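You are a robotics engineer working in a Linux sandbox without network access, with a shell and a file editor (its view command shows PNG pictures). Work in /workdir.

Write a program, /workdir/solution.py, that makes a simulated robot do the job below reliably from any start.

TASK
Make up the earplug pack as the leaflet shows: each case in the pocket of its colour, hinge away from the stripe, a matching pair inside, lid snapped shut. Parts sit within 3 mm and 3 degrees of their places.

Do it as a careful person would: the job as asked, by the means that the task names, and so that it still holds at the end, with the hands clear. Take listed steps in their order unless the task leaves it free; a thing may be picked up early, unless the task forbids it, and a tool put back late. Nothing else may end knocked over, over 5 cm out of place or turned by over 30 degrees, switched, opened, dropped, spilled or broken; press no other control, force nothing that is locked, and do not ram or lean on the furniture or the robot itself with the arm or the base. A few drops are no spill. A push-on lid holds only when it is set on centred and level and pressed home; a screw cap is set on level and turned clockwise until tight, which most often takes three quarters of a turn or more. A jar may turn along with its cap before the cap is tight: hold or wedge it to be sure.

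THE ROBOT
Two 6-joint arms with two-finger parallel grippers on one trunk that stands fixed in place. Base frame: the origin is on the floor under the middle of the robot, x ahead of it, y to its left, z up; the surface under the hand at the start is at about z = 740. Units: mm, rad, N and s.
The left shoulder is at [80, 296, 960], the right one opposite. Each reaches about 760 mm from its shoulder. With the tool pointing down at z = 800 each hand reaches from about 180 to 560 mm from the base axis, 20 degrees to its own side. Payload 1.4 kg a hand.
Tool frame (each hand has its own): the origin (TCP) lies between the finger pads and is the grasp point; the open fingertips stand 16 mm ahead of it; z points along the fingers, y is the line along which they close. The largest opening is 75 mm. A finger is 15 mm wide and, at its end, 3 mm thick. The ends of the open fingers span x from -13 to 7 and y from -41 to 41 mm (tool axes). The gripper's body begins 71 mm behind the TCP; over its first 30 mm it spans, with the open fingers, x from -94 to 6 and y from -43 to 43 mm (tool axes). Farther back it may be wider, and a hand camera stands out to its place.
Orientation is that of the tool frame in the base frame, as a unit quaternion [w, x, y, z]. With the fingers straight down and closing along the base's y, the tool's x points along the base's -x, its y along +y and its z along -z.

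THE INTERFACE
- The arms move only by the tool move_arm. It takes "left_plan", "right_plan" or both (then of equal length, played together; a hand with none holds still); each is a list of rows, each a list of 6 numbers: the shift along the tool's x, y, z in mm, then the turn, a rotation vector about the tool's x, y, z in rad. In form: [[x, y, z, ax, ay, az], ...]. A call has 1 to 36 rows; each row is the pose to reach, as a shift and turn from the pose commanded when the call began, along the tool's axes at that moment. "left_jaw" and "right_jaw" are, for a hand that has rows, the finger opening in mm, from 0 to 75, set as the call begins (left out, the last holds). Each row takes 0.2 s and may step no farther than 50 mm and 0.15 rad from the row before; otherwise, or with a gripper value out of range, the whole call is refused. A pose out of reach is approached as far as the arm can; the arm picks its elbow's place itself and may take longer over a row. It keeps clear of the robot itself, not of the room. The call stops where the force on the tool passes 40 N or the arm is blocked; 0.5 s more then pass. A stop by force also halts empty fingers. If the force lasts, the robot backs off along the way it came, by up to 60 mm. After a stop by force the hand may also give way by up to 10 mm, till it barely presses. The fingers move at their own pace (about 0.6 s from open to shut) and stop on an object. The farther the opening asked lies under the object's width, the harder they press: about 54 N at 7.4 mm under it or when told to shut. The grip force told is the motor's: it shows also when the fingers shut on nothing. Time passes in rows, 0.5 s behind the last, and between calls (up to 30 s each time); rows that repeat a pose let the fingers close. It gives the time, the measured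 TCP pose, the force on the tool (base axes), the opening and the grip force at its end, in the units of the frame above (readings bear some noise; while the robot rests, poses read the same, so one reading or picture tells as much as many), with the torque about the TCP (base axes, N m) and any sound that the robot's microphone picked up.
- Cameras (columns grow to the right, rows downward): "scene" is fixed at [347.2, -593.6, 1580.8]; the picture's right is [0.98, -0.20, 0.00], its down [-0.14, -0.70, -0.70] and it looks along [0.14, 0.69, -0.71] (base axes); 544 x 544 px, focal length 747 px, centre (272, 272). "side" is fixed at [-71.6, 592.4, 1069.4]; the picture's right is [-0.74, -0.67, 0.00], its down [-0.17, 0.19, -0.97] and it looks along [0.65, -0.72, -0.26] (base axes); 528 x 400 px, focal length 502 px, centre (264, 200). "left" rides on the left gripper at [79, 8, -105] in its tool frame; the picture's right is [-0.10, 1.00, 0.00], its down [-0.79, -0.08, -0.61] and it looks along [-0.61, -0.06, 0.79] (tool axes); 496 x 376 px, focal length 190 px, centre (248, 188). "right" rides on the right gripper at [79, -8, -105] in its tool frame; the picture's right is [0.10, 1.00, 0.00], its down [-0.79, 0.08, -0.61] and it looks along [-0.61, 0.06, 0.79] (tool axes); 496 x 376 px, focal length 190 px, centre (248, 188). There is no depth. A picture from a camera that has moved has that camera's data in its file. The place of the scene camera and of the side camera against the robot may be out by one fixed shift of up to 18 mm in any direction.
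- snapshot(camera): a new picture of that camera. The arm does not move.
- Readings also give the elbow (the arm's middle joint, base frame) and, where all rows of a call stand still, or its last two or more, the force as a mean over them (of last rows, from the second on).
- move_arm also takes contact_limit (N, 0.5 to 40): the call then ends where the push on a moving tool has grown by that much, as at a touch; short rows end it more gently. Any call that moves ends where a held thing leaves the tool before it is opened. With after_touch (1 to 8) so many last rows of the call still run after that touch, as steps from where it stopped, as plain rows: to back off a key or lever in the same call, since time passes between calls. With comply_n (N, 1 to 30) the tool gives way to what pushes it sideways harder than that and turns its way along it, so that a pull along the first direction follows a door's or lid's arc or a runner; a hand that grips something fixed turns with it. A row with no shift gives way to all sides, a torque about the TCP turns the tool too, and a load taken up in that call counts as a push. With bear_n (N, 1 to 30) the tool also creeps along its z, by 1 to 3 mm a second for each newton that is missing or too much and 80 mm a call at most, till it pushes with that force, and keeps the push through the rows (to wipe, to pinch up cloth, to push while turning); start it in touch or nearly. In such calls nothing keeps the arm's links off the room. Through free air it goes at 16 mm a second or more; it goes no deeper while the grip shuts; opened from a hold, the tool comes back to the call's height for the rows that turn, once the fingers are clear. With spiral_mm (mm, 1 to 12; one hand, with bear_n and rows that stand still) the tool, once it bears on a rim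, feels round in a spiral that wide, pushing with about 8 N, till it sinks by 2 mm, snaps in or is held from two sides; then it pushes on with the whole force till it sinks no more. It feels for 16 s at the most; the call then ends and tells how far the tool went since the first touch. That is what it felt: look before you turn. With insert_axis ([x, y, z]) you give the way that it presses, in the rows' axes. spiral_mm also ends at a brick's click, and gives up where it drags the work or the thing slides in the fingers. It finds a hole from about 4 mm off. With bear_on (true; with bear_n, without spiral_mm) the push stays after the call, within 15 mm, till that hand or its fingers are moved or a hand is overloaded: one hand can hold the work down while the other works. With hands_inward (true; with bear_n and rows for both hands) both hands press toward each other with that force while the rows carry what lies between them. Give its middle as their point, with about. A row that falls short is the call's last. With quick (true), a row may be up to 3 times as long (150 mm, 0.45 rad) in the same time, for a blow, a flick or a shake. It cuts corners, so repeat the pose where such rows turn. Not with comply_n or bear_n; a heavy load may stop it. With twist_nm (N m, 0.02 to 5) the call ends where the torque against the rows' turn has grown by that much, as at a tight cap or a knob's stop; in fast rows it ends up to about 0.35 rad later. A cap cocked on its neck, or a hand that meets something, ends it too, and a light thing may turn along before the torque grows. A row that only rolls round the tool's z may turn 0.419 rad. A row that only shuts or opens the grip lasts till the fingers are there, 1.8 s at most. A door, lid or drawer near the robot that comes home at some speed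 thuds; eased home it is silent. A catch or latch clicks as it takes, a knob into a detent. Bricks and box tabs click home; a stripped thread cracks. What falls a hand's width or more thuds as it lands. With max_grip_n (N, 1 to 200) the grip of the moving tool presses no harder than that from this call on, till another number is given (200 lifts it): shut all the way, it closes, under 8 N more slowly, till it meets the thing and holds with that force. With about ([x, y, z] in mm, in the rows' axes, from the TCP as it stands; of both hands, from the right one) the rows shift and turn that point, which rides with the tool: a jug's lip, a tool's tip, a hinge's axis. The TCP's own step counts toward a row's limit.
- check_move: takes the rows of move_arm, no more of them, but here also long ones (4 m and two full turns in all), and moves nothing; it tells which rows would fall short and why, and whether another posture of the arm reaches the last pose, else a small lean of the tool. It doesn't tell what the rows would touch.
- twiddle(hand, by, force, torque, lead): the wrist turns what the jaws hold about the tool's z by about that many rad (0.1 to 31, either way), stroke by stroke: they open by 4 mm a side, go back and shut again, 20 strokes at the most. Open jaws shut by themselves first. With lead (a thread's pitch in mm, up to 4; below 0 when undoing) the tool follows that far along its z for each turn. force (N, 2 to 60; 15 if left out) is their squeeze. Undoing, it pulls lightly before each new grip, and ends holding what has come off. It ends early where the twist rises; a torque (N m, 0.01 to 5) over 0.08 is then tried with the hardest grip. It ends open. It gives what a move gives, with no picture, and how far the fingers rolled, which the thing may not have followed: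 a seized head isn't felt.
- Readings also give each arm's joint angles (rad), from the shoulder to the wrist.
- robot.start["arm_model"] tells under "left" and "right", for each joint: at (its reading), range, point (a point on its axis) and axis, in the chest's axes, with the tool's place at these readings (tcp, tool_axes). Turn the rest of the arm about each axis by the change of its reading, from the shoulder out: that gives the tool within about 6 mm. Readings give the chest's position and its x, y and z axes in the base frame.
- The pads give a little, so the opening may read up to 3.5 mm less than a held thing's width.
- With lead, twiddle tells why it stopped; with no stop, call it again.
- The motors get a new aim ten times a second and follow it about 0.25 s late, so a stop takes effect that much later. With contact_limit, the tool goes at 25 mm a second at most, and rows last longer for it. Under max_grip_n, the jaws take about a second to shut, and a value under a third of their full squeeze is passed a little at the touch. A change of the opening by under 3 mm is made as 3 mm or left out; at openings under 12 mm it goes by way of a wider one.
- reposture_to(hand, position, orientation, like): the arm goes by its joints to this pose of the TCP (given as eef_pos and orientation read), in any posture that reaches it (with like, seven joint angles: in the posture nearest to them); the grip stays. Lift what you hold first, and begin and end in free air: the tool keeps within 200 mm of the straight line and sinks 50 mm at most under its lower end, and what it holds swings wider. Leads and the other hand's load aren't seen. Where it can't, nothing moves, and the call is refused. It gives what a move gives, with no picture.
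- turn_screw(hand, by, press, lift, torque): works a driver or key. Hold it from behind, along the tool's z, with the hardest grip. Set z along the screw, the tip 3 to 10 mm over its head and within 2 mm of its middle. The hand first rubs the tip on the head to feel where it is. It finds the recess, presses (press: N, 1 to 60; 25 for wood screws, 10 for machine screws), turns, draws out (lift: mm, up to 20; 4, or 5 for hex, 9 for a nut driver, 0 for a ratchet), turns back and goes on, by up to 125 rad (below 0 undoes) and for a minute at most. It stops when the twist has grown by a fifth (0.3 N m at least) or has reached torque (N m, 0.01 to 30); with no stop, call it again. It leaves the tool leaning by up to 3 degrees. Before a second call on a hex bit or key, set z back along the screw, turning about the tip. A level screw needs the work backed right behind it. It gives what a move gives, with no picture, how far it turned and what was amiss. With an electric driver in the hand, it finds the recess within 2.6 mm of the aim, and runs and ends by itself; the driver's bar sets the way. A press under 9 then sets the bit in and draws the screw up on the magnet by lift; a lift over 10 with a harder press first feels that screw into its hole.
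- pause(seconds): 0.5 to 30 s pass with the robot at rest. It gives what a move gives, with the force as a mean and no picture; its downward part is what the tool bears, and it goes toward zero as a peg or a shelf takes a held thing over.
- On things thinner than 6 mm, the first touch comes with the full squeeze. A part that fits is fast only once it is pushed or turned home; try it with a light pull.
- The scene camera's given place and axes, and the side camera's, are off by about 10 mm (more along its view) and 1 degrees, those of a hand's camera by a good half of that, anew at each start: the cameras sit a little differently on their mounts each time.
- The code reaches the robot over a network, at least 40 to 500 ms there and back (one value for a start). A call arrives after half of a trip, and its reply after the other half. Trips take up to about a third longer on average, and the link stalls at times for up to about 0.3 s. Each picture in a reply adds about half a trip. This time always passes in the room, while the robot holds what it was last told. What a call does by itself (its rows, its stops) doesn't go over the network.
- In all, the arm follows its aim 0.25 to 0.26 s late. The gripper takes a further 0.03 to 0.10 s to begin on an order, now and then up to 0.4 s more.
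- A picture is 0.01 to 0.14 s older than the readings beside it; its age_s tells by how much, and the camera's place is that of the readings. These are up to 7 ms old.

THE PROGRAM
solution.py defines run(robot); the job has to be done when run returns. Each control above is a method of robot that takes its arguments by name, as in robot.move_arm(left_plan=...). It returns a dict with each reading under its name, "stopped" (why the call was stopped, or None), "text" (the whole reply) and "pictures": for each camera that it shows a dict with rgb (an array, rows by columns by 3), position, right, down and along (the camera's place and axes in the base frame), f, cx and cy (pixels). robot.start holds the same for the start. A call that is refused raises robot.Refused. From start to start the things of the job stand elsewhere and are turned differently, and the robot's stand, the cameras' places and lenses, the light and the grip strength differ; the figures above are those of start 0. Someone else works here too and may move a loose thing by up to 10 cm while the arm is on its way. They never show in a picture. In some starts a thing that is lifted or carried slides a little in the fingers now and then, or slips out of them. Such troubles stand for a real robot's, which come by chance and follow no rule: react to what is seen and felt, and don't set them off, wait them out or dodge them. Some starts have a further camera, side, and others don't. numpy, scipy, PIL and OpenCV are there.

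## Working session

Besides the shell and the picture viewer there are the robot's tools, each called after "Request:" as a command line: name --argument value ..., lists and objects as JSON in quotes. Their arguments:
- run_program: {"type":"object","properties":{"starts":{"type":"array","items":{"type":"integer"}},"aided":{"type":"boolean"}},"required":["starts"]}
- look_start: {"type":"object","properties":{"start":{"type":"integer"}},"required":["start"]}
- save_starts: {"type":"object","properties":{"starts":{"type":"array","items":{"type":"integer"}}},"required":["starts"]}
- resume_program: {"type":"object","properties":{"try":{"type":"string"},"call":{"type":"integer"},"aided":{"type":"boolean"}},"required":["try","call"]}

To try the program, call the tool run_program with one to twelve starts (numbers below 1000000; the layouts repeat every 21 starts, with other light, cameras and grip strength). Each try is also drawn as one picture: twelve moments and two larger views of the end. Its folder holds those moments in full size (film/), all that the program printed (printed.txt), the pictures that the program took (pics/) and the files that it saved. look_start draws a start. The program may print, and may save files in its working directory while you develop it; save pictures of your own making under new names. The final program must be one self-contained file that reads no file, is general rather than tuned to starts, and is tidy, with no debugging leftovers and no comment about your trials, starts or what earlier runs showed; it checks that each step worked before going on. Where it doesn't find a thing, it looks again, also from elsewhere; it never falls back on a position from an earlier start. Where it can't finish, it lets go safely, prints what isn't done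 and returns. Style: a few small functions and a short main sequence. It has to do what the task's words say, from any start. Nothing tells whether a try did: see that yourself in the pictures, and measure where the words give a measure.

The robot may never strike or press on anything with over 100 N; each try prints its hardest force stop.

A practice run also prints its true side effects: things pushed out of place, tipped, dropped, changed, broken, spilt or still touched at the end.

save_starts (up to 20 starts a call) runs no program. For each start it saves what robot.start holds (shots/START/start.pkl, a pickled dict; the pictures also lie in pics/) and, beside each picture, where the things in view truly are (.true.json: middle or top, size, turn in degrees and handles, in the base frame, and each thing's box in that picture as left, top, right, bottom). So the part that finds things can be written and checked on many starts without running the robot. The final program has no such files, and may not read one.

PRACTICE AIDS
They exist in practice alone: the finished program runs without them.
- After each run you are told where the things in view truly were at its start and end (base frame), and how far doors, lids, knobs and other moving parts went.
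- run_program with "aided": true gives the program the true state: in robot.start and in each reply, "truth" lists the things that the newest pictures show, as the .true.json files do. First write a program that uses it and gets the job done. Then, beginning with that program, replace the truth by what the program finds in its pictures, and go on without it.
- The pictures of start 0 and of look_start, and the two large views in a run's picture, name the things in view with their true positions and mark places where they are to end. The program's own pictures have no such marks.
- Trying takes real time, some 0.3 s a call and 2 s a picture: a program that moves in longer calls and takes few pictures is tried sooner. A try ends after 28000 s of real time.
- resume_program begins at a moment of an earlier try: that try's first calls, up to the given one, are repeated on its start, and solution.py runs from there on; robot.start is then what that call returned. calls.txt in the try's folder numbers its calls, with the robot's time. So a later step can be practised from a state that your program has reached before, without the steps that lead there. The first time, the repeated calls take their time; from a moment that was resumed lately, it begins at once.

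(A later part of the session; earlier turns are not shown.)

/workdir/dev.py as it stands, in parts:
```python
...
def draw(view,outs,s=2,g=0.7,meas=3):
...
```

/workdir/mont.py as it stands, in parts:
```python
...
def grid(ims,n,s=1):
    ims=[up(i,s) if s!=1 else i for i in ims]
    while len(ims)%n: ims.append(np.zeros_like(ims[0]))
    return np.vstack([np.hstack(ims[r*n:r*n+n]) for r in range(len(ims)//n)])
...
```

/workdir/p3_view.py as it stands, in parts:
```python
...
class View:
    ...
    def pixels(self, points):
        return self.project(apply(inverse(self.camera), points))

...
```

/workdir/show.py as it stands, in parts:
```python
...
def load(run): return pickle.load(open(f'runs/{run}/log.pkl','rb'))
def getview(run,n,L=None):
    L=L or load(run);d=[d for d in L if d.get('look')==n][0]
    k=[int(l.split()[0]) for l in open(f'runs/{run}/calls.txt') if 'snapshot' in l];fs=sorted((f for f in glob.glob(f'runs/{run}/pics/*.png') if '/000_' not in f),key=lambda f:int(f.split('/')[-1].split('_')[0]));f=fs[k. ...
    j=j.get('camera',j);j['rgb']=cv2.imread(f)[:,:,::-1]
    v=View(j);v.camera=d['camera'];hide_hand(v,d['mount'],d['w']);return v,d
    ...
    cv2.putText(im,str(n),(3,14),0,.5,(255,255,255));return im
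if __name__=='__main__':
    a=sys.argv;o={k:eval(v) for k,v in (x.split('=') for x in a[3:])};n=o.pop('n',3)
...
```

```bash
cd /workdir && sed -n 1,260p runs/017_start7/log.txt | cut -c1-230
```

```text
   1 l 12r (470.9,131.3,888.0|r-0.0 p11.9 y0.3) dq[  77  417 -409 -203   83   74] miss[ 4 -3 -3  5  1 -1] w45.1 F[-1  0 -1] 
   3 l 3r (471.3,132.2,888.1|r-0.1 p11.9 y0.4) dq[0 0 0 0 0 0] miss[3 0 0 0 2 0] w74.9 F[ 0 -1  0] 
   5 look (-39.5,97.8,138.6|r0.2 p14.8 y1.6) jump[-5.7  0.6  1.6] sh 0.91 chi 1.1 tray[0. 0.]
   6 l 7r (-36.4,142.1,108.0|r0.3 p15.7 y0.1) dq[ -91  -51  201 -181  -26 -116] miss[ 2 -1 -6  0 -3  1] w74.9 F[1 0 0] 
   7 look (-35.0,142.6,108.4|r0.2 p15.7 y0.3) jump[1.4 0.5 0.5] sh 0.89 chi 1.1 tray[-0. -0.]
       spot red case (24.9,165.2,-0.0|r-0.0 p0.0 y-0.4) 0.88
       spot green case (24.9,235.7,-0.0|r-0.0 p-0.0 y-1.2) 0.78
       spot red plug (-72.2,156.1,14.5|r0.0 p0.0 y-0.5) 0.87
       spot yellow plug (-71.9,59.7,14.5|r0.0 p0.0 y4.7) 0.82
       spot green plug (-72.0,107.9,14.5|r0.0 p-0.0 y1.8) 0.78
       spot blue plug (-72.2,204.0,14.5|r0.0 p0.0 y-1.6) 0.80
   8 l 13r (-165.8,294.6,182.4|r0.2 p10.4 y-0.0) dq[-373 -517  431  175  -94 -367] miss[-2 11  1 -6 -3 -2] w74.9 F[-3 -1  0] 
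   9 r 13r (471.2,-128.0,890.3|r-0.0 p11.9 y0.3) dq[-171  397 -380 -210   90 -170] miss[ -3 -10  18  -9   1   1] w45.1 F[5 2 2] 
  11 r 3r (470.1,-127.5,889.6|r-0.1 p11.8 y0.4) dq[0 0 0 0 0 0] miss[-2  0 -3  0  0  0] w74.9 F[-2 -1 -1] 
  13 look (-40.9,-160.6,137.8|r-1.9 p10.9 y0.4) jump[ 5.2  9.5 -0.8] sh 0.91 chi 1.1 tray[-0. -0.]
  14 r 6r (-35.7,-139.5,108.7|r-0.0 p15.9 y-0.0) dq[  39  -31  166 -225   15   42] miss[-1 -1 -3  2  0 -2] w74.9 F[-1  0 -1] 
  15 look (-35.7,-139.5,108.3|r-0.2 p15.8 y0.1) jump[ 0.  -0.  -0.4] sh 0.91 chi 1.2 tray[-0.1 -0.1]
       spot yellow case (24.8,-235.3,-0.0|r0.0 p-0.0 y0.1) 0.91
       spot blue case (24.9,-164.4,-0.0|r-0.0 p-0.0 y-1.0) 0.76
       spot red plug (-72.2,-108.1,14.5|r0.0 p0.0 y-0.2) 0.83
       spot yellow plug (-73.2,-203.8,14.5|r-0.0 p-0.0 y1.4) 0.82
       spot green plug (-72.2,-59.9,14.5|r-0.0 p-0.0 y-5.6) 0.68
       spot blue plug (-72.2,-156.2,14.5|r-0.0 p0.0 y1.5) 0.78
  16 r 16r (-167.3,-379.5,179.4|r0.0 p10.2 y3.1) dq[-599 -606  554  132 -158 -630] miss[  3  11 -10   3   2   4] w74.9 F[-4  0 -2] 
SEAT_CASE red
PICK left red case (-3.0,0.0,5.9|r0.0 p25.0 y-0.0)
  17 l 18r (23.0,163.7,42.0|r-0.1 p25.0 y-0.1) dq[ 307  651 -333 -565  102  281] miss[-2 -4  8 -3 -1 -7] w47.0 F[3 0 0] 
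  18 look (21.8,163.4,41.9|r-0.2 p24.9 y-0.2) jump[-1.1 -0.3 -0.1] sh 0.96 chi 0.8 tray[-0.1 -0.1]
       red case (25.3,165.5,-0.0|r-0.0 p-0.0 y-0.8) d[ 0.4  0.3 -0. ] lid 147 sh 0.86 ov 0.91 TRUE [ 25.  165.   -0.2] t0 y0
  19 l 9r (19.4,165.5,3.8|r-0.2 p24.7 y-1.0) dq[  -4   64   41 -107   -3  -15] miss[  0   1 -13   8   5   2] w47.0 F[-4  1  0] 
  20 look (18.9,164.9,3.8|r-0.1 p24.7 y-1.1) jump[-0.5 -0.6  0. ] sh 0.93 chi 0.9 tray[ 0.  -0.1]
       red case (25.1,165.8,-0.0|r-0.0 p-0.0 y-1.0) d[-0.2  0.2 -0. ] lid 147 sh 0.77 ov 0.90 TRUE [ 25.  165.   -0.2] t0 y0
  21 l 6r (23.6,165.0,5.0|r0.3 p25.8 y-1.0) dq[  0   0   0 -17  10   0] miss[-2  0  0  1 -2  0] w47.0 F[-1  0  1] 
  22 look (23.4,165.9,4.9|r0.3 p25.8 y-0.9) jump[-0.2  0.8 -0.1] sh 0.94 chi 0.9 tray[ 0. -0.]
       red case (25.2,165.9,-0.0|r-0.0 p-0.0 y-1.2) d[0.1 0.1 0. ] lid 147 sh 0.71 ov 0.90 TRUE [ 25.  165.   -0.2] t0 y0
  23 l 6r (23.4,165.9,4.9|r0.3 p25.8 y-0.9) dq[0 0 0 0 0 0] miss[0 0 0 0 0 0] w34.3 F[ 0 -1  0] 
PUT left red case (0.5,0.0,5.2|r0.0 p-25.8 y-0.0)
  24 l 8r (22.7,166.6,40.6|r0.2 p25.5 y-0.8) dq[  0 -70 -38 108   0   0] miss[ 2 -3  0 -1  2  0] w34.3 F[-2  0  0] 
  25 l 9r (37.0,79.9,41.7|r-0.5 p26.8 y-0.0) dq[ 160  135 -251  109   70  161] miss[-2 -3  4 -4  0 -1] w34.3 F[-2  1 -1] 
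  26 look (37.6,80.1,41.8|r-0.3 p26.9 y-0.1) jump[0.6 0.2 0.1] sh 0.97 chi 0.8 tray[ 0. -0.]
       red case (39.5,79.9,37.0|r-0.3 p-1.0 y0.0) d[-0.  -0.1  0.2] lid 147 sh 0.90 ov 0.81 TRUE [40.  80.  36.8] t1 y0
  27 l 7r (35.8,80.6,19.9|r-0.5 p26.9 y-0.3) dq[ -1  29  42 -75  -2  -1] miss[ 0  4 -4 -2  3  2] w34.3 F[-4  1  0] 
  28 look (35.9,80.1,19.9|r-0.6 p26.9 y-0.4) jump[ 0.1 -0.5  0. ] sh 0.97 chi 0.7 tray[ 0.1 -0.1]
       red case (37.8,79.8,15.2|r-0.6 p-0.9 y-0.1) d[-0.  -0.2  0.2] lid 147 sh 0.88 ov 0.84 TRUE [38.  80.  14.8] t1 y0
  29 l 6r (37.7,80.9,20.2|r-0.3 p27.4 y-0.2) dq[ 0  0  0 -5  7  0] miss[ 0  0 -1  2 -1  0] w34.3 F[ 2 -1  1] 
  30 look (37.8,81.1,20.3|r-0.3 p27.4 y-0.1) jump[0.1 0.2 0.1] sh 0.97 chi 0.6 tray[ 0.1 -0. ]
       red case (39.8,80.9,15.6|r-0.3 p-1.4 y0.0) d[-0.  -0.1  0.1] lid 147 sh 0.87 ov 0.82 TRUE [40.  81.  15.8] t2 y0
  31 l 9r (34.2,83.7,9.1|r0.2 p26.2 y-0.0) dq[ 0 27  0  0  0  0] miss[2 5 0 0 0 0] w34.3 F[-1  0  2] 
  32 look (33.8,83.0,8.9|r0.2 p26.2 y-0.1) jump[-0.4 -0.8 -0.2] sh 0.94 chi 1.3 tray[ 0.2 -0. ]
       red case (35.7,82.8,4.2|r0.2 p-0.2 y0.1) d[ 0.  -0.2  0.2] lid 147 sh 0.87 ov 0.77 TRUE [36.  83.   3.8] t0 y0
  33 l 3r (33.8,83.0,8.9|r0.2 p26.2 y-0.1) dq[0 0 0 0 0 0] miss[0 0 0 0 0 0] w42.2 F[ 0 -1  0] 
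  34 l 7r (36.0,80.9,15.3|r-0.0 p26.9 y-0.2) dq[  0 -16   0   0   0   0] miss[-2 -4  1  0  0  0] w42.2 F[-2  0 -1] 
  35 l 7r (36.6,80.6,41.0|r0.0 p26.7 y-0.2) dq[  0 -42 -33  76   0   0] miss[ 0 -7 11 -6  0  0] w42.2 F[0 0 0] 
IS_SEATED red case
  36 l 10r (9.8,126.5,53.8|r0.1 p11.9 y0.1) dq[-103   75 -234  394 -111  -68] miss[-2 -4  2  0 -1 -3] w15.6 F[-6  0  1] 
  37 look (9.9,127.5,53.7|r-0.1 p11.9 y0.2) jump[ 0.   1.  -0.1] sh 0.94 chi 0.8 tray[0.3 0.1]
  38 l 9r (8.7,37.0,52.9|r-0.2 p19.7 y-0.1) dq[ 185    4   -4 -114   96  162] miss[ 0 -1 -6  4  5  0] w15.6 F[-2  1  1] 
  39 look (8.6,36.2,52.9|r-0.1 p19.8 y-0.3) jump[-0.1 -0.8  0. ] sh 0.96 chi 1.0 tray[ 0.1 -0. ]
       red case (34.7,82.3,4.7|r1.4 p1.4 y1.2) d[-0.6 -0.3  1.2] lid 145 sh 0.79 ov 0.77 TRUE [36.  83.   3.8] t0 y0
SEAT_CASE yellow
  40 l 18r (-162.9,293.9,183.0|r0.1 p11.0 y-0.1) dq[-555 -863  815  186 -162 -526] miss[-5 11  3  3 -2 -3] w15.6 F[-1  0  1] 
PICK right yellow case (-3.0,0.0,5.9|r0.0 p35.0 y-0.0)
  41 r 18r (22.5,-235.4,41.8|r0.2 p34.9 y0.1) dq[ 395  540  -50 -915  173  403] miss[ 2 -4  6 -4  4  0] w47.0 F[2 0 0] 
  42 look (22.5,-236.0,41.9|r0.4 p34.8 y0.2) jump[-0.  -0.6  0.1] sh 0.94 chi 1.1 tray[0.1 0. ]
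       yellow case (25.1,-234.7,0.0|r0.0 p-0.0 y0.2) d[0.3 0.5 0. ] lid 147 sh 0.91 ov 0.87 TRUE [  25.  -235.    -0.2] t0 y0
  43 r 9r (22.6,-236.3,6.3|r0.0 p35.0 y-0.0) dq[   7   85   29 -115   10    2] miss[ 4 -1  1  0  1  0] w47.0 F[-1  0  1] 
  44 look (23.6,-234.8,6.7|r0.0 p35.1 y0.1) jump[0.9 1.5 0.4] sh 0.89 chi 1.5 tray[0. 0.]
       yellow case (24.9,-235.0,-0.0|r-0.0 p-0.0 y0.3) d[-0.1 -0.2 -0. ] lid 147 sh 0.93 ov 0.88 TRUE [  25.  -235.    -0.2] t0 y0
  45 r 6r (23.6,-234.8,6.7|r0.0 p35.1 y0.1) dq[0 0 0 0 0 0] miss[0 0 0 0 0 0] w34.3 F[1 0 0] 
PUT right yellow case (2.7,0.0,6.3|r0.0 p-35.1 y-0.0)
  46 r 8r (21.2,-235.2,39.0|r-0.1 p34.7 y0.1) dq[ -1 -85 -27 112   0   0] miss[-1 -3 -6  2  0  0] w34.3 F[ 0  0 -2] 
  47 r 18r (35.5,29.8,44.1|r0.6 p35.7 y-0.0) dq[  479   560 -1075   600   252   425] miss[  0   2   7 -13   1  -1] w34.3 F[-1 -2  0] 
  48 look (37.6,26.3,42.5|r-0.0 p35.6 y-0.2) jump[ 2.1 -3.5 -1.7] sh 0.93 chi 2.3 tray[ 0. -0.]
       yellow case (39.0,26.3,35.9|r-0.0 p-0.5 y0.0) d[-0.   0.   0.1] lid 147 sh 0.89 ov 0.82 TRUE [39.  26.  35.8] t1 y0
  49 r 7r (36.6,28.6,23.4|r0.8 p35.9 y-0.3) dq[  5  17  56 -81  -3   9] miss[  2  12 -14   5   0   0] w34.3 F[-1 -3  1] 
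  50 look (36.9,28.8,23.9|r0.8 p36.0 y-0.3) jump[0.2 0.2 0.5] sh 0.94 chi 1.0 tray[0.1 0.1]
       yellow case (38.4,28.9,17.4|r0.8 p-1.1 y-0.3) d[0.  0.  0.1] lid 147 sh 0.84 ov 0.69 TRUE [38.  29.  17.8] t1 y0
  51 r 6r (36.8,30.1,21.4|r1.1 p35.8 y-0.1) dq[ 0  5  0 -6 -6  0] miss[ 0 -1  2 -1  0  0] w34.3 F[2 2 0] 
  52 look (36.3,29.8,20.8|r1.0 p35.7 y-0.1) jump[-0.5 -0.3 -0.5] sh 0.92 chi 1.3 tray[0.1 0.1]
       yellow case (37.8,29.9,14.3|r1.0 p-0.8 y-0.1) d[ 0.  -0.   0.1] lid 147 sh 0.86 ov 0.76 TRUE [38.  30.  13.8] t1 y0
  53 r 9r (34.2,26.2,10.4|r0.3 p34.9 y-0.3) dq[ 0 22  0  0  0  0] miss[ 2  5 -2  0  0  0] w34.3 F[4 4 0] 
  54 look (33.4,27.4,10.7|r0.4 p34.9 y-0.1) jump[-0.7  1.3  0.4] sh 0.89 chi 1.5 tray[0.2 0.2]
       yellow case (34.8,27.5,4.1|r0.4 p-0.0 y-0.1) d[0.  0.1 0. ] lid 147 sh 0.72 ov 0.65 TRUE [35.  27.   3.8] t0 y0
  55 r 3r (33.6,27.5,11.4|r0.4 p35.0 y-0.0) dq[0 0 0 0 0 0] miss[ 0  2 -2  2  0  2] w42.2 F[1 1 0] 
  56 r 7r (33.1,28.7,12.0|r0.5 p35.1 y-0.0) dq[  0 -14   0   0   0   0] miss[ -2 -13   0   0   0  -2] w42.2 F[ 0  0 -1] 
  57 r 8r (32.4,27.0,35.4|r-0.2 p34.4 y-0.0) dq[ -1 -36 -50  86   0  -1] miss[  1 -23  24 -17   0   1] w42.2 F[7 6 0] 
IS_SEATED yellow case
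  58 r 23r (-166.5,-378.1,180.0|r-0.3 p10.1 y2.9) dq[ -874 -1097  1109   299  -404  -837] miss[-5  9 -5  0 -5 -6] w42.2 F[-4  2 -1] 
  59 l 20r (9.2,73.2,54.9|r0.1 p11.8 y-0.0) dq[  465   983 -1037    50    88   458] miss[ 1  1 -2 -2  1  1] w15.6 F[-1  1  0] 
  60 look (9.7,74.9,54.7|r0.0 p11.9 y0.1) jump[ 0.5  1.7 -0.2] sh 0.95 chi 1.6 tray[0.  0.2]
  61 l 10r (7.7,-17.5,52.6|r0.4 p27.7 y-0.0) dq[ 205 -112  248 -361  184  155] miss[-3 -4  0 -5 -3 -2] w15.6 F[ 5 -3  1] 
  62 look (7.8,-17.0,51.3|r0.6 p27.5 y-0.1) jump[ 0.   0.5 -1.3] sh 0.95 chi 1.9 tray[-0.1  0. ]
       yellow case (34.8,26.8,4.1|r1.3 p0.3 y1.5) d[-0.3 -0.8  0.6] lid 146 sh 0.79 ov 0.59 TRUE [35.  27.   3.8] t0 y0
SEAT_CASE green
PICK left green case (-3.0,0.0,5.9|r0.0 p30.0 y-0.0)
  63 l 17r (22.0,236.3,43.1|r0.2 p29.8 y-1.2) dq[-517 -323  658 -452 -235 -487] miss[  0   0   7 -11  -1   3] w46.6 F[1 0 1] 
  64 look (22.5,234.6,44.1|r-0.1 p29.9 y-1.3) jump[ 0.6 -1.7  1. ] sh 0.93 chi 1.2 tray[ 0.  -0.1]
       green case (25.1,234.9,0.0|r-0.0 p-0.0 y-0.4) d[ 0.2 -0.8  0. ] lid 147 sh 0.83 ov 0.82 TRUE [ 25.  235.   -0.2] t0 y0
  65 l 9r (20.5,234.0,5.6|r-0.0 p30.0 y-0.6) dq[   2   78   40 -118   11   16] miss[-2  3 -8  5  1  2] w46.6 F[-3  2  1] 
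  66 look (19.9,235.9,5.7|r0.1 p29.9 y-0.4) jump[-0.6  1.8  0. ] sh 0.93 chi 1.5 tray[-0.  -0.2]
       green case (25.4,234.6,0.0|r-0.0 p-0.0 y-0.3) d[ 0.3 -0.3  0. ] lid 147 sh 0.84 ov 0.78 TRUE [ 25.  235.   -0.2] t0 y0
  67 l 6r (22.3,234.9,6.5|r-0.5 p30.4 y-0.2) dq[ 0  0  0 -7 -5  3] miss[ 2  0  0  3  3 -2] w46.6 F[2 0 0] 
  68 look (22.4,233.7,6.6|r-0.5 p30.4 y-0.4) jump[ 0.1 -1.2  0. ] sh 0.92 chi 0.4 tray[-0.1 -0.2]
       green case (25.4,234.7,0.0|r0.0 p-0.0 y-0.3) d[-0.   0.1 -0. ] lid 147 sh 0.86 ov 0.79 TRUE [ 25.  235.   -0.2] t0 y0
  69 l 6r (22.4,233.7,6.6|r-0.5 p30.4 y-0.4) dq[0 0 0 0 0 0] miss[0 0 0 0 0 0] w34.1 F[1 0 0] 
PUT left green case (0.7,0.0,7.2|r0.0 p-30.4 y-0.0)
  70 l 8r (22.7,235.6,43.8|r-0.5 p30.7 y-0.2) dq[  0 -76 -32 108   0   0] miss[ 4  6 -4  3  0  0] w34.1 F[-4  0 -1] 
  71 l 18r (34.5,-28.4,43.4|r-0.6 p31.3 y-0.0) dq[ 517  420 -782  421  251  461] miss[  2   8 -11   1   0   2] w34.1 F[-2  1  0] 
  72 look (34.8,-27.2,42.9|r-0.5 p31.3 y0.0) jump[ 0.3  1.2 -0.4] sh 0.93 chi 1.0 tray[-0.  -0.3]
       green case (38.0,-27.4,36.7|r-0.4 p-0.6 y-0.1) d[-0.  -0.1  0.3] lid 147 sh 0.86 ov 0.70 TRUE [ 38.  -27.   36.8] t1 y0
  73 l 7r (35.4,-28.0,19.8|r-0.4 p31.5 y0.4) dq[  5  29  35 -70   3   6] miss[ 3 -4  5 -7 -2 -1] w34.1 F[ 4 -2  0] 
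  74 look (34.8,-28.7,19.0|r-0.4 p31.4 y0.3) jump[-0.6 -0.7 -0.8] sh 0.92 chi 1.0 tray[ 0.  -0.4]
       green case (38.0,-28.8,12.8|r-0.4 p-0.6 y0.1) d[-0.  -0.1  0.3] lid 147 sh 0.90 ov 0.75 TRUE [ 38.  -28.   12.8] t1 y0
  75 l 6r (33.8,-29.2,18.0|r-0.6 p31.1 y0.3) dq[ 0 -3  0  0 -5  5] miss[ 0 -3 -3  1  0  3] w34.1 F[-1  0 -1] 
  76 look (33.6,-28.9,17.7|r-0.6 p31.1 y0.3) jump[-0.3  0.3 -0.3] sh 0.92 chi 1.1 tray[ 0.1 -0.4]
       green case (36.7,-29.0,11.5|r-0.5 p-0.3 y0.1) d[-0.  -0.1  0.3] lid 147 sh 0.90 ov 0.76 TRUE [ 37.  -28.   11.8] t1 y0
  77 l 8r (31.0,-25.7,9.2|r-0.0 p30.3 y0.4) dq[ 0 17  0  0  0  0] miss[ 2  4 -4  0  0  0] w34.1 F[ 5 -3  0] 
  78 look (31.5,-27.3,10.7|r-0.2 p30.5 y0.3) jump[ 0.5 -1.6  1.5] sh 0.90 chi 1.6 tray[ 0.1 -0.4]
       green case (34.5,-27.4,4.4|r-0.1 p0.3 y0.1) d[ 0.  -0.1  0.3] lid 147 sh 0.83 ov 0.75 TRUE [ 35.  -27.    4.8] t0 y0
  79 l 3r (31.5,-27.3,10.7|r-0.2 p30.5 y0.3) dq[0 0 0 0 0 0] miss[0 0 0 0 0 0] w42.0 F[ 6 -4  0] 
  80 l 7r (31.8,-27.6,11.8|r-0.2 p30.6 y0.3) dq[  0 -14   0   0   0   0] miss[  0 -12   0   0   0   0] w42.0 F[ 5 -3  0] 
  81 l 8r (31.6,-27.6,38.5|r-0.0 p30.4 y0.2) dq[ -1 -39 -46  85   0  -1] miss[-1 -9  5  0  0  1] w42.0 F[ 7 -5  0] 
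IS_SEATED green case
  82 l 8r (11.4,17.6,55.9|r-0.1 p20.3 y0.0) dq[ -85  -42  -22  209 -119  -49] miss[ 2  5 -6  8  0  2] w15.1 F[ 0  0 -1] 
  83 look (11.0,18.8,54.8|r-0.1 p20.2 y0.2) jump[-0.3  1.1 -1.1] sh 0.96 chi 0.8 tray[ 0.1 -0.3]
  84 l 19r (-166.1,294.1,179.8|r0.2 p10.3 y-0.2) dq[-582 -913  919  134 -171 -562] miss[-4 10 -8  3 -2  0] w15.1 F[-4  0 -3] 
  85 r 23r (9.4,-73.4,55.7|r-0.2 p19.7 y-0.0) dq[ 687  907 -861 -180  194  712] miss[  1  -4  12 -14   1   0] w15.1 F[-4 -2 -1] 
  86 look (11.3,-75.2,55.9|r-0.1 p19.8 y-0.3) jump[ 1.9 -1.8  0.2] sh 0.94 chi 1.8 tray[ 0.1 -0.2]
       green case (33.7,-27.9,4.6|r0.9 p1.1 y1.5) d[-1.4 -0.1  1.1] lid 146 sh 0.80 ov 0.70 TRUE [ 35.  -27.    3.8] t0 y0
SEAT_CASE blue
PICK right blue case (-3.0,0.0,5.9|r0.0 p25.0 y-0.0)
  87 r 9r (22.4,-165.6,40.2|r0.0 p25.0 y-0.9) dq[-159 -199  448 -354  -12 -152] miss[ 3 -2 -4  8  2  5] w47.3 F[-1  0 -1] 
  88 look (22.0,-165.2,40.4|r0.1 p25.0 y-0.9) jump[-0.4  0.4  0.2] sh 0.94 chi 0.9 tray[-0.1 -0.1]
       blue case (25.1,-165.5,0.0|r0.0 p-0.0 y0.7) d[ 0.2 -1.1  0. ] lid 147 sh 0.84 ov 0.79 TRUE [  25.  -165.    -0.2] t0 y0
  89 r 9r (23.9,-165.4,8.6|r0.1 p25.4 y0.7) dq[  -1   60   40 -105  -10  -27] miss[ 1  4 -1  4  0  2] w47.3 F[-2 -2  0] 
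  90 look (23.9,-164.0,8.9|r0.1 p25.5 y0.9) jump[0.1 1.4 0.4] sh 0.89 chi 1.2 tray[-0.1 -0.1]
       blue case (25.0,-165.8,-0.0|r0.0 p-0.0 y1.1) d[-0.1 -0.3 -0. ] lid 147 sh 0.85 ov 0.75 TRUE [  25.  -165.    -0.2] t0 y0
  91 r 6r (23.0,-166.0,5.7|r-0.5 p25.2 y1.0) dq[ 0  7  0  0  6 -6] miss[ 0  0  0  0 -1  0] w47.3 F[0 0 0] 
  92 look (23.2,-165.9,6.0|r-0.5 p25.3 y1.0) jump[0.1 0.1 0.3] sh 0.90 chi 1.2 tray[-0.1 -0.1]
       blue case (24.9,-165.7,-0.0|r0.0 p-0.0 y0.9) d[-0.1  0.1 -0. ] lid 147 sh 0.83 ov 0.75 TRUE [  25.  -165.    -0.2] t0 y0
  93 r 6r (23.2,-165.9,6.0|r-0.5 p25.3 y1.0) dq[0 0 0 0 0 0] miss[0 0 0 0 0 0] w34.3 F[2 0 0] 
PUT right blue case (1.0,0.0,6.1|r0.0 p-25.3 y-0.0)
  94 r 8r (22.5,-166.9,39.8|r-0.6 p25.1 y0.9) dq[ -1 -66 -39 104   0  -1] miss[ 1 -3 -4  3  0 -1] w34.3 F[2 0 0] 
  95 r 9r (34.5,-79.8,41.9|r0.5 p26.4 y0.1) dq[ 146  179 -341  160   54  155] miss[ -4   8 -16   7  -2  -2] w34.3 F[-3 -2  0] 
  96 look (33.7,-80.1,41.1|r0.4 p26.3 y0.2) jump[-0.9 -0.3 -0.8] sh 0.95 chi 0.8 tray[-0.1 -0.1]
       blue case (35.5,-80.1,35.5|r0.4 p-0.7 y0.1) d[ 0.  -0.   0.4] lid 147 sh 0.88 ov 0.69 TRUE [ 36.  -80.   35.8] t1 y0
  97 r 7r (35.2,-79.6,17.9|r0.4 p26.2 y0.2) dq[ -3  35  23 -65   0  -2] miss[-3 -7  7 -8  0 -2] w34.3 F[-2 -1  0] 
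  98 look (35.8,-79.2,18.5|r0.5 p26.3 y0.2) jump[0.6 0.5 0.6] sh 0.95 chi 0.8 tray[ 0.  -0.1]
       blue case (37.6,-79.2,12.9|r0.5 p-0.8 y0.2) d[-0.  -0.1  0.3] lid 147 sh 0.82 ov 0.77 TRUE [ 38.  -79.   12.8] t1 y0
  99 r 6r (36.5,-79.0,19.2|r0.2 p26.6 y0.1) dq[ 0 -3  0  0  9  0] miss[-2 -3  2  0  2  0] w34.3 F[4 2 1] 
 100 look (36.4,-80.1,18.7|r0.2 p26.5 y0.0) jump[-0.1 -1.1 -0.5] sh 0.95 chi 0.7 tray[ 0.1 -0.1]
       blue case (38.3,-80.1,13.0|r0.2 p-0.9 y-0.1) d[-0.   0.   0.3] lid 147 sh 0.81 ov 0.76 TRUE [ 38.  -80.   12.8] t1 y0
 101 r 8r (32.5,-82.5,9.5|r-0.4 p25.6 y-0.0) dq[ 0 22  0  0  0  0] miss[ 0  8 -7  2  0  0] w34.3 F[-2 -1  1] 
 102 look (32.8,-82.0,10.1|r-0.3 p25.6 y-0.0) jump[0.3 0.5 0.6] sh 0.92 chi 0.6 tray[ 0.1 -0. ]
       blue case (34.6,-82.0,4.4|r-0.3 p-0.2 y-0.1) d[0.  0.  0.3] lid 147 sh 0.77 ov 0.77 TRUE [ 35.  -82.    3.8] t0 y0
 103 r 3r (32.8,-82.0,10.1|r-0.3 p25.6 y-0.0) dq[0 0 0 0 0 0] miss[0 0 0 0 0 0] w42.2 F[2 1 0] 
 104 r 7r (34.6,-80.9,16.7|r-0.0 p26.2 y0.0) dq[  0 -15   0   0   0   0] miss[ 0 -2  0 -2  0  0] w42.2 F[ 3  1 -1] 
 105 r 7r (33.4,-81.3,41.1|r-0.2 p25.8 y0.0) dq[ -1 -37 -35  72   0  -1] miss[-1 -4  5 -8  0  0] w42.2 F[0 1 0] 
IS_SEATED blue case
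 106 r 7r (8.1,-36.3,55.1|r-0.1 p20.0 y0.2) dq[  75  130 -327  299  -29   92] miss[ -4   6 -11   4  -1   0] w15.1 F[-2 -2  0] 
 107 look (7.0,-35.2,54.9|r-0.1 p20.0 y0.5) jump[-1.1  1.1 -0.2] sh 0.95 chi 1.7 tray[0.1 0. ]
 108 r 9r (9.3,-131.2,52.3|r-0.1 p11.7 y-0.2) dq[-184  -73  136   40 -106 -158] miss[  7   2 -14   7   1   2] w15.1 F[1 1 0] 
 109 look (10.4,-133.0,51.6|r-0.2 p11.7 y-0.5) jump[ 1.1 -1.8 -0.8] sh 0.93 chi 1.6 tray[-0.  -0.1]
       blue case (34.1,-81.6,4.6|r-0.8 p1.0 y-0.9) d[-0.9  0.8  1.1] lid 146 sh 0.83 ov 0.75 TRUE [ 35.  -82.    3.8] t0 y0
CHECKPOINT 109
FILL_CASE red
 110 r 18r (-169.0,-378.2,180.6|r0.1 p10.3 y3.0) dq[-562 -940  925   35 -110 -613] miss[  0  20 -14   0   3   0] w15.1 F[-3  1  0] 
PICK left red plug (-5.5,0.0,-1.3|r0.0 p25.0 y-0.0)
 111 l 15r (-76.5,156.1,40.9|r0.1 p24.6 y-0.4) dq[ 387  346  169 -755  131  357] miss[  1 -11  14 -10   0  -1] w21.1 F[ 2 -1  1] 
 112 look (-75.1,155.6,42.4|r-0.0 p24.7 y-0.4) jump[ 1.5 -0.5  1.5] sh 0.92 chi 1.6 tray[-0. -0.]
       red plug (-71.8,155.9,14.5|r0.0 p0.0 y-0.1) d[ 0.4 -0.2 -0. ] lid 147 sh 0.97 ov 0.81 TRUE [-72. 156.  15.] t0 y0
 113 l 8r (-80.7,157.0,11.0|r0.2 p24.3 y-0.2) dq[   3   61   48 -112    5    7] miss[ 1 -4 -3 -5  2  2] w21.1 F[-1  0  2] 
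 114 look (-80.1,157.1,11.5|r0.2 p24.3 y-0.1) jump[0.7 0.  0.4] sh 0.79 chi 1.9 tray[ 0.1 -0. ]
       red plug (-71.3,155.9,14.5|r0.0 p0.0 y0.6) d[ 0.5 -0.  -0. ] lid 147 sh 1.00 ov 0.68 TRUE [-72. 156.  15.] t0 y0
 115 l 6r (-80.1,156.8,11.5|r0.0 p24.3 y0.2) dq[  0   0   0 -18   3   9] miss[  0   0   0 -18   3   3] w21.1 F[0 0 0] 
 116 look (-80.1,157.0,11.5|r0.2 p24.3 y0.1) jump[-0.   0.2  0.1] sh 0.80 chi 1.4 tray[ 0.3 -0. ]
       red plug (-71.3,155.8,14.5|r0.0 p0.0 y0.4) d[ 0.  -0.1 -0. ] lid 147 sh 0.97 ov 0.68 TRUE [-72. 156.  15.] t0 y0
 117 l 6r (-72.3,155.4,13.5|r-0.2 p26.1 y0.5) dq[  0   0   0 -18   2   3] miss[ 0  0  0 13 -4 -2] w21.1 F[ 2  0 -2] 
 118 look (-72.3,155.0,13.4|r-0.3 p26.1 y0.5) jump[-0.  -0.4 -0.1] sh 0.80 chi 0.9 tray[ 0.4 -0. ]
       red plug (-71.5,155.8,14.5|r0.0 p0.0 y0.6) d[-0.2  0.   0. ] lid 147 sh 0.97 ov 0.76 TRUE [-72. 156.  15.] t0 y0
 119 l 6r (-76.9,156.4,12.2|r0.0 p25.0 y0.5) dq[ 0  0  0 13  0  3] miss[ 0  0  0 -6  0  3] w21.1 F[ 0  0 -1] 
 120 look (-76.8,156.4,12.2|r-0.0 p25.1 y0.6) jump[ 0.1 -0.1  0. ] sh 0.83 chi 0.9 tray[ 0.4 -0. ]
       red plug (-71.4,155.8,14.5|r0.0 p-0.0 y0.8) d[ 0.1 -0.   0. ] lid 147 sh 0.97 ov 0.65 TRUE [-72. 156.  15.] t0 y0
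 121 l 6r (-72.9,155.0,13.2|r-0.4 p25.9 y0.7) dq[ 0  0  0 -5  0  4] miss[ 0  0  0 11  0  1] w21.1 F[0 0 0] 
 122 look (-73.1,155.0,13.2|r-0.4 p25.9 y0.7) jump[-0.1  0.  -0.1] sh 0.81 chi 0.6 tray[ 0.4 -0. ]
       red plug (-71.3,155.9,14.5|r0.0 p-0.0 y0.6) d[0.1 0.1 0. ] lid 147 sh 0.94 ov 0.74 TRUE [-72. 156.  15.] t0 y0
 123 l 6r (-75.3,155.7,12.6|r-0.2 p25.4 y0.6) dq[ 0  0  0 10  0 -2] miss[ 0  0  0  1  0 -1] w21.1 F[1 0 0] 
 124 look (-75.2,155.7,12.6|r-0.2 p25.4 y0.6) jump[ 0.1 -0.   0. ] sh 0.83 chi 0.4 tray[ 0.5 -0. ]
       red plug (-71.5,155.9,14.5|r0.0 p-0.0 y0.3) d[-0.2 -0.1 -0. ] lid 147 sh 0.97 ov 0.73 TRUE [-72. 156.  15.] t0 y0
 125 l 6r (-75.2,155.7,12.6|r-0.2 p25.4 y0.6) dq[0 0 0 0 0 0] miss[0 0 0 0 0 0] w10.6 F[-1  0  2] 
PUT left red plug (-4.1,0.0,-0.1|r0.0 p-25.4 y-0.0)
 126 l 7r (-74.8,155.1,42.9|r-0.3 p25.6 y0.5) dq[  0 -73 -31 104   0   0] miss[0 2 0 1 2 0] w10.6 F[2 0 1] 
 127 l 8r (-41.2,90.5,43.0|r-0.2 p25.3 y-0.0) dq[ 122  184 -307  142   48  102] miss[ 2  6 -6 -1  5 -1] w10.6 F[-2  1  0] 
 128 look (-42.3,91.4,42.3|r-0.1 p25.2 y0.1) jump[-1.1  1.  -0.7] sh 0.92 chi 1.5 tray[ 0.5 -0. ]
       red plug (-38.7,91.5,44.6|r-0.1 p0.3 y0.0) d[0.  0.  0.4] lid 147 sh 0.65 ov 0.49 TRUE [-39.  91.  44.] t0 y-1
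 129 l 8r (35.2,88.9,43.1|r-0.5 p26.5 y-0.3) dq[ -58  248 -436  153  -19  -57] miss[ 1  5 -5 -1  3  5] w10.6 F[ 2 -1  0] 
 130 look (35.8,89.4,43.4|r-0.5 p26.6 y-0.2) jump[0.6 0.5 0.3] sh 0.94 chi 1.2 tray[ 0.4 -0. ]
 131 l 7r (36.0,87.6,19.7|r-0.5 p26.5 y0.0) dq[  3  37  29 -67   3   5] miss[ 0 -5  8 -6  2 -2] w10.6 F[-2  2  0] 
 132 look (36.1,87.0,20.3|r-0.6 p26.5 y-0.0) jump[ 0.1 -0.6  0.6] sh 0.95 chi 0.7 tray[ 0.3 -0.1]
 133 l 6r (36.1,88.3,20.7|r-0.3 p26.6 y-0.3) dq[ 0  0  0  0  4 -7] miss[ 1  2 -2  0  2  1] w10.6 F[2 0 1] 
 134 look (36.1,87.9,20.3|r-0.2 p26.6 y-0.4) jump[ 0.  -0.4 -0.4] sh 0.95 chi 0.6 tray[ 0.3 -0. ]
 135 l 9r (32.7,88.8,9.9|r0.2 p25.5 y-0.5) dq[ 0 25  0  0  0  0] miss[-1  3  3 -1  0  0] w10.6 F[-6  3  1] 
 136 look (32.2,89.4,9.5|r0.2 p25.4 y-0.4) jump[-0.5  0.7 -0.5] sh 0.91 chi 0.9 tray[0.3 0. ]
 137 l 3r (32.2,89.4,9.5|r0.2 p25.4 y-0.4) dq[0 0 0 0 0 0] miss[0 0 0 0 0 0] w13.4 F[-4  2  0] 
 138 l 7r (32.3,89.4,9.8|r0.2 p25.4 y-0.4) dq[  0 -16   0   0   0   0] miss[  0 -15  -1   1   0   0] w13.4 F[ 3 -2 -1] 
 139 l 8r (33.1,88.9,41.6|r0.2 p25.6 y-0.4) dq[  0 -52 -39  91   0   0] miss[ 0 -3  3  2  0  0] w13.4 F[ 6 -2  0] 
 140 l 6r (52.4,80.2,60.2|r-0.5 p20.9 y0.1) dq[ -13  202 -458  346  -37    8] miss[-1 12 -6 10  1 -4] w13.4 F[ 4 -1  1] 
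 141 look (52.3,79.7,59.7|r-0.4 p20.8 y0.1) jump[-0.1 -0.5 -0.4] sh 0.97 chi 1.3 tray[ 0.3 -0. ]
PICK left red plug (-5.5,0.0,-1.3|r0.0 p25.0 y-0.0)
 142 l 16r (-79.4,-107.5,41.4|r-0.0 p24.8 y-0.4) dq[456 -68 197 -99 186 422] miss[ -1   5 -11   4   3   1] w20.4 F[-1  1  0] 
 143 look (-78.4,-107.3,42.2|r-0.1 p24.9 y-0.5) jump[1.  0.2 0.8] sh 0.89 chi 1.2 tray[0.2 0.2]
       red plug (-71.8,-108.2,14.5|r-0.0 p0.0 y0.6) d[ 0.4 -0.1 -0. ] lid 147 sh 0.97 ov 0.77 TRUE [ -72. -108.   15.] t0 y0
 144 l 8r (-79.9,-104.4,11.7|r0.7 p24.6 y0.6) dq[  2  49  21 -63   9  20] miss[  0   2 -10  -6  -3   1] w20.4 F[-3  2  0] 
 145 look (-80.4,-105.2,11.6|r0.7 p24.5 y0.4) jump[-0.5 -0.8 -0.1] sh 0.84 chi 1.7 tray[0.4 0.3]
       red plug (-71.6,-108.1,14.5|r0.0 p0.0 y0.2) d[ 0.2  0.  -0. ] lid 147 sh 0.85 ov 0.64 TRUE [ -72. -108.   15.] t0 y0
 146 l 6r (-74.9,-108.7,13.8|r0.5 p26.4 y0.4) dq[  6   0   0 -19  19  -4] miss[ 1  2 -2  7 -4 -2] w20.4 F[ 3 -3  0] 
 147 look (-74.8,-108.3,13.3|r0.5 p26.4 y0.5) jump[ 0.1  0.4 -0.4] sh 0.81 chi 1.0 tray[0.4 0.4]
       red plug (-71.5,-108.0,14.5|r0.0 p-0.0 y-0.7) d[ 0.1  0.2 -0. ] lid 147 sh 0.97 ov 0.66 TRUE [ -72. -108.   15.] t0 y0
 148 l 6r (-74.6,-108.2,13.4|r0.6 p26.5 y0.7) dq[0 0 0 0 0 0] miss[ 0  0  0  0 -2 -2] w10.3 F[1 0 0] 
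PUT left red plug (-3.5,0.0,0.4|r0.0 p-26.4 y-0.0)
 149 l 7r (-74.8,-108.9,42.8|r0.3 p26.6 y0.5) dq[ -1 -37 -45  82   0  -1] miss[-1  5 -7  7  2  1] w10.3 F[ 3 -4  0] 
 150 l 14r (-40.8,75.8,40.4|r0.0 p26.1 y0.0) dq[-363 -362  684 -416 -137 -359] miss[-2 -6  5 -4  1 -3] w10.3 F[1 0 0] 
 151 look (-40.2,76.2,41.1|r-0.0 p26.2 y0.2) jump[0.5 0.4 0.7] sh 0.93 chi 1.1 tray[0.5 0.4]
       red plug (-36.9,76.3,42.9|r-0.0 p0.3 y0.2) d[0.  0.1 0.6] lid 147 sh 0.75 ov 0.59 TRUE [-37.  76.  43.] t0 y0
 152 l 8r (34.2,74.3,39.8|r-0.3 p27.0 y-0.1) dq[ -66  235 -419  148  -26  -66] miss[-3 -6  5 -9  0 -1] w10.3 F[ 5 -1  1] 
 153 look (33.9,74.5,39.5|r-0.2 p26.9 y-0.1) jump[-0.3  0.2 -0.3] sh 0.96 chi 0.7 tray[0.5 0.7]
 154 l 7r (36.5,75.9,18.6|r-0.3 p27.5 y0.1) dq[ -2  23  39 -77   1   0] miss[ 1 -9  8 -4 -2  0] w10.3 F[-1  1  0] 
 155 look (36.2,75.2,18.9|r-0.3 p27.6 y0.0) jump[-0.3 -0.7  0.3] sh 0.94 chi 0.8 tray[0.4 0.7]
 156 l 8r (34.8,75.8,14.8|r-0.1 p27.1 y0.0) dq[ 0 22  0  0  0  0] miss[ 0 14  0  0  0  0] w10.3 F[-2  1  2] 
 157 look (35.0,75.8,15.0|r-0.1 p27.2 y0.0) jump[ 0.2 -0.   0.2] sh 0.92 chi 0.6 tray[0.5 0.8]
 158 l 7r (35.0,75.8,15.0|r-0.1 p27.2 y0.0) dq[ 0 14  0  0  0  0] miss[ 0 14  0  0  0  0] w10.3 F[-4  2  3] 
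 159 look (35.1,75.8,15.0|r-0.1 p27.2 y0.0) jump[ 0.1 -0.  -0. ] sh 0.94 chi 0.4 tray[0.5 0.9]
TROUBLE in put the red plug doesn't go down into its place
PUT left red plug (-3.5,0.0,0.4|r0.0 p-26.4 y-0.0)
 160 l 7r (35.3,76.7,41.5|r-0.0 p26.9 y0.2) dq[  0 -43 -33  76   0   0] miss[ 2 -5  9 -9  0  0] w10.3 F[ 5 -2  1] 
 161 l 10r (-54.4,-4.6,39.7|r-0.6 p27.5 y-0.1) dq[ 235 -160  284  -93   86  221] miss[ -4 -10   8  -1  -2  -1] w10.3 F[ 1 -2  0] 
 162 look (-54.9,-4.9,39.9|r-0.7 p27.4 y-0.3) jump[-0.5 -0.3  0.2] sh 0.88 chi 1.1 tray[0.5 0.9]
       red plug (-51.6,-4.9,41.6|r-0.7 p-0.7 y-0.5) d[0.  0.1 0.5] lid 147 sh 0.96 ov 0.55 TRUE [-52.  -5.  42.] t2 y-1
 163 l 8r (-54.5,-2.4,12.5|r-0.8 p28.0 y0.3) dq[ -2  39  42 -88   5   5] miss[ 0 -3 -7 10 -2 -2] w10.3 F[-2  1 -1] 
 164 look (-54.3,-2.1,12.2|r-0.8 p27.9 y0.4) jump[ 0.2  0.4 -0.3] sh 0.84 chi 0.9 tray[0.5 0.8]
       red plug (-51.0,-2.0,13.9|r-0.8 p-1.2 y0.2) d[0.  0.  0.5] lid 147 sh 0.96 ov 0.65 TRUE [-51.  -2.  14.] t2 y0
 165 l 8r (-57.3,0.3,3.3|r-0.1 p27.0 y0.4) dq[ 0 21  0  0  0  0] miss[0 2 0 0 0 0] w10.3 F[0 0 0] 
 166 look (-56.9,0.0,4.2|r-0.2 p27.1 y0.3) jump[ 0.4 -0.3  0.9] sh 0.81 chi 1.3 tray[0.6 0.8]
       red plug (-53.6,0.1,5.7|r-0.2 p-0.5 y0.1) d[0.  0.1 0.3] lid 147 sh 0.92 ov 0.69 TRUE [-54.   0.   6.] t1 y0
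 167 l 3r (-56.9,0.0,4.2|r-0.2 p27.1 y0.3) dq[0 0 0 0 0 0] miss[0 0 0 0 0 0] w13.4 F[0 0 0] 
 168 l 7r (-54.0,-2.2,12.6|r-0.8 p27.9 y0.3) dq[  0 -17   0   0   0   0] miss[0 1 0 0 0 0] w13.4 F[1 0 0] 
 169 l 7r (-52.1,-4.1,46.6|r-1.1 p28.3 y0.3) dq[ -1 -55 -31  86   0  -1] miss[-1  6  8 -5  0 -1] w13.4 F[ 3 -2  1] 
TROUBLE in fill_case the red plug doesn't go down into its place
FILL_CASE red
PICK left red plug (-5.5,0.0,-1.3|r0.0 p25.0 y-0.0)
 170 l 6r (-61.9,-0.0,42.9|r0.0 p24.9 y-0.2) dq[ -4  21 -33  70 -22  -3] miss[-1  5 -4 -1  1  2] w21.4 F[0 0 1] 
 171 look (-61.6,1.0,42.1|r0.1 p24.9 y-0.0) jump[ 0.3  1.  -0.7] sh 0.90 chi 1.2 tray[0.7 0.8]
       red plug (-53.8,0.1,5.7|r0.0 p0.0 y-0.5) d[ 1.2  0.1 -0. ] lid 147 sh 0.97 ov 0.68 TRUE [-54.   0.   6.] t0 y0
 172 l 9r (-59.8,1.3,3.9|r-0.2 p24.9 y-0.7) dq[  -1   74   30 -109   -3   -9] miss[  3   2 -10   9   6   5] w21.4 F[-2  1  0] 
 173 look (-61.0,-0.2,4.0|r-0.2 p24.9 y-1.0) jump[-1.2 -1.5  0.2] sh 0.86 chi 1.5 tray[0.6 0.7]
       red plug (-52.9,0.2,5.7|r0.0 p0.0 y1.6) d[ 0.9  0.1 -0. ] lid 147 sh 0.91 ov 0.49 TRUE [-54.   0.   6.] t0 y0
       spot red plug (-61.7,0.0,5.7|r0.0 p-0.0 y-10.0) 0.44
 174 l 6r (-59.6,0.1,4.3|r-0.5 p25.3 y1.2) dq[ 0  0  0  0 15 38] miss[0 0 0 0 1 2] w21.4 F[0 0 0] 
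 175 look (-59.6,0.0,4.3|r-0.5 p25.3 y1.1) jump[ 0.  -0.1  0. ] sh 0.86 chi 1.3 tray[0.7 0.8]
       red plug (-53.2,0.4,5.7|r0.0 p0.0 y-1.3) d[-0.3  0.2  0. ] lid 147 sh 0.91 ov 0.53 TRUE [-54.   0.   6.] t0 y0
```

```bash
cd /workdir && cat > c2.py <<'EOF'
"""crop around a board point: python c2.py RUN n:x:y[,n:x:y] [half=..] [s=..]"""
from show import *
def cropat(run,n,p,half=(50,40),s=5,g=.7,L=None):
    v,d=getview(run,n,L)
    c=v.pixels(np.array(p,float));c=np.clip(c,half,np.array([496,376])-half).astype(int)
    im=draw(v,[],s=s,g=g)[s*(c[1]-half[1]):s*(c[1]+half[1]),s*(c[0]-half[0]):s*(c[0]+half[0])].copy()
    cv2.putText(im,str(n),(3,14),0,.5,(255,255,255));return im
if __name__=='__main__':
    a=sys.argv;o={k:eval(v) for k,v in (x.split('=') for x in a[3:])};n=o.pop('n',3);L=load(a[1])
    cv2.imwrite('v/a.png',grid([cropat(a[1],int(k.split(':')[0]),[float(k.split(':')[1]),float(k.split(':')[2]),12],L=L,**o) for k in a[2].split(',')],n))
EOF
rm -f v/a.png; python c2.py 017_start7 134:40:82,136:40:82,141:40:82,153:40:82,155:40:82,157:40:82; cat dev.py | head -60
```

```text
import pickle,json,glob,time,os,sys
for _f in ('p1_geom','p2_shapes','p3_view','p4_find'): exec(compile(open(f'/workdir/{_f}.py').read(),_f+'.py','exec'))
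from mont import up,gam,grid,scatter
np.set_printoptions(precision=2,suppress=True,linewidth=200)
def qm(q): return Rotation.from_quat([q[1],q[2],q[3],q[0]]).as_matrix()
def handpics(run):
    L=pickle.load(open(f'runs/{run}/log.pkl','rb'))
    return [dict(tag=d['tag'],side=c,pic=p,read=pose(*d['read']),jaw=d['jaw'],q=d['q'],run=run) for d in L[1:] for c,p in d.get('pictures',{}).items() if c in('left','right') and 'read' in d]
def startpics(i):
    s=pickle.load(open(f'shots/{i}/start.pkl','rb'))
    return [dict(tag='s',side=c,pic=s['pictures'][c],read=pose(s[c+'_eef_pos'],qm(s[c+'_orientation'])),jaw=s[c+'_gripper_width'],run=i) for c in('left','right')]
def boardy(i):
    ys=[t['centre'][1] for f in glob.glob(f'shots/{i%21}/pics/*.true.json') for t in json.load(open(f))['things'] if t['name']=='tinted case']
    return (min(ys)+max(ys))/2
def draw(view,outs,s=2,g=0.7,meas=3):
    im=gam(up(view.rgb[:,:,::-1].astype(np.uint8),s),g).copy()
    for o in outs:
        if len(o.pixels)==0: continue
        gap,tr=find_edges(view,o.pixels,o.normals,o.inside,meas)
        for p,n,d,t in zip(o.pixels,o.normals,gap,tr):
            c=(0,255,0) if t>0.3 and abs(d)<1 else (0,0,255) if t>0.3 else (255,0,255)
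            a=((p+0.5)*s-0.5)
            if s>=4: cv2.circle(im,tuple(np.round(a).astype(int).tolist()),1,c,-1)
            else: im[int(np.clip(round(a[1]),0,im.shape[0]-1)),int(np.clip(round(a[0]),0,im.shape[1]-1))]=c
    return im
def ortho(view,xr,yr,z,s):
    X,Y=np.meshgrid(np.arange(xr[1],xr[0],-1/s),np.arange(yr[1],yr[0],-1/s),indexing='ij')
    return sample(view.rgb,view.pixels(np.stack([X,Y,0*X+z],-1)),cv2.INTER_CUBIC).clip(0,255)
def rect(x0,x1,y0,y1,z,n=(1,1)):
    c=np.array([[x0,y0,z],[x0,y1,z],[x1,y1,z],[x1,y0,z]],float)
    return np.vstack([np.linspace(c[i],c[(i+1)%4],n[i%2],endpoint=False) for i in range(4)])
def rrect(hx,hy,r,z,n=4):
    out=[]
    for k,(sx,sy) in enumerate([(-1,-1),(-1,1),(1,1),(1,-1)]):
        a=np.radians(270-90*k-np.linspace(0,90,n))
        out.append(np.c_[sx*(hx-r)+r*np.cos(a),sy*(hy-r)+r*np.sin(a),np.full(n,z)])
    return np.vstack(out)
def ba(items,g0,gs,iters=(3,2,2,2),names=None):
    """items: list of dict(models=[(view,corners(x,g),outline(c))], x, spread)"""
    g=np.array(g0,float);gs=np.array(gs,float);G=len(g)
    for reach in iters:
        lin=[]
        for it in items:
            A=[];B=[];D=[];T=[]
            for v,cor,ol in it['models']:
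                o=ol(cor(it['x'],g))
                if len(o.pixels)<4: continue
                d,t=find_edges(v,o.pixels,o.normals,o.inside,reach)
                sp=np.array(it['spread'],float)
                A.append(np.array([((o.place(cor(it['x']+e,g))-o.pixels)*o.normals).sum(1) for e in np.diag(sp*.01)]).reshape(len(sp),len(d)).T/(sp*.01))
                B.append(np.array([((o.place(cor(it['x'],g+e))-o.pixels)*o.normals).sum(1) for e in np.diag(gs*.01)]).T/(gs*.01))
                D.append(d);T.append(t)
            lin.append((np.vstack(A),np.vstack(B),np.concatenate(D),np.concatenate(T)) if D else None)
        dg=np.zeros(G);dx=[np.zeros(len(it['x'])) for it in items]
        for wid in (4,2,1,1):
            S=np.diag(gs**-2.);r=-(g-g0)/gs**2;keep=[];res=[]
            for it,l,x in zip(items,lin,dx):
                if l is None: keep.append(None);continue
                A,B,d,t=l;m=d-A@x-B@dg;w=t/(1+(m/(.5*wid))**2)**2;sp=np.array(it['spread'],float)
                Hi=np.linalg.inv(A.T*w@A+np.diag(sp**-2.));C=A.T*w@B;b=A.T*w@d-it['x']/sp**2
```

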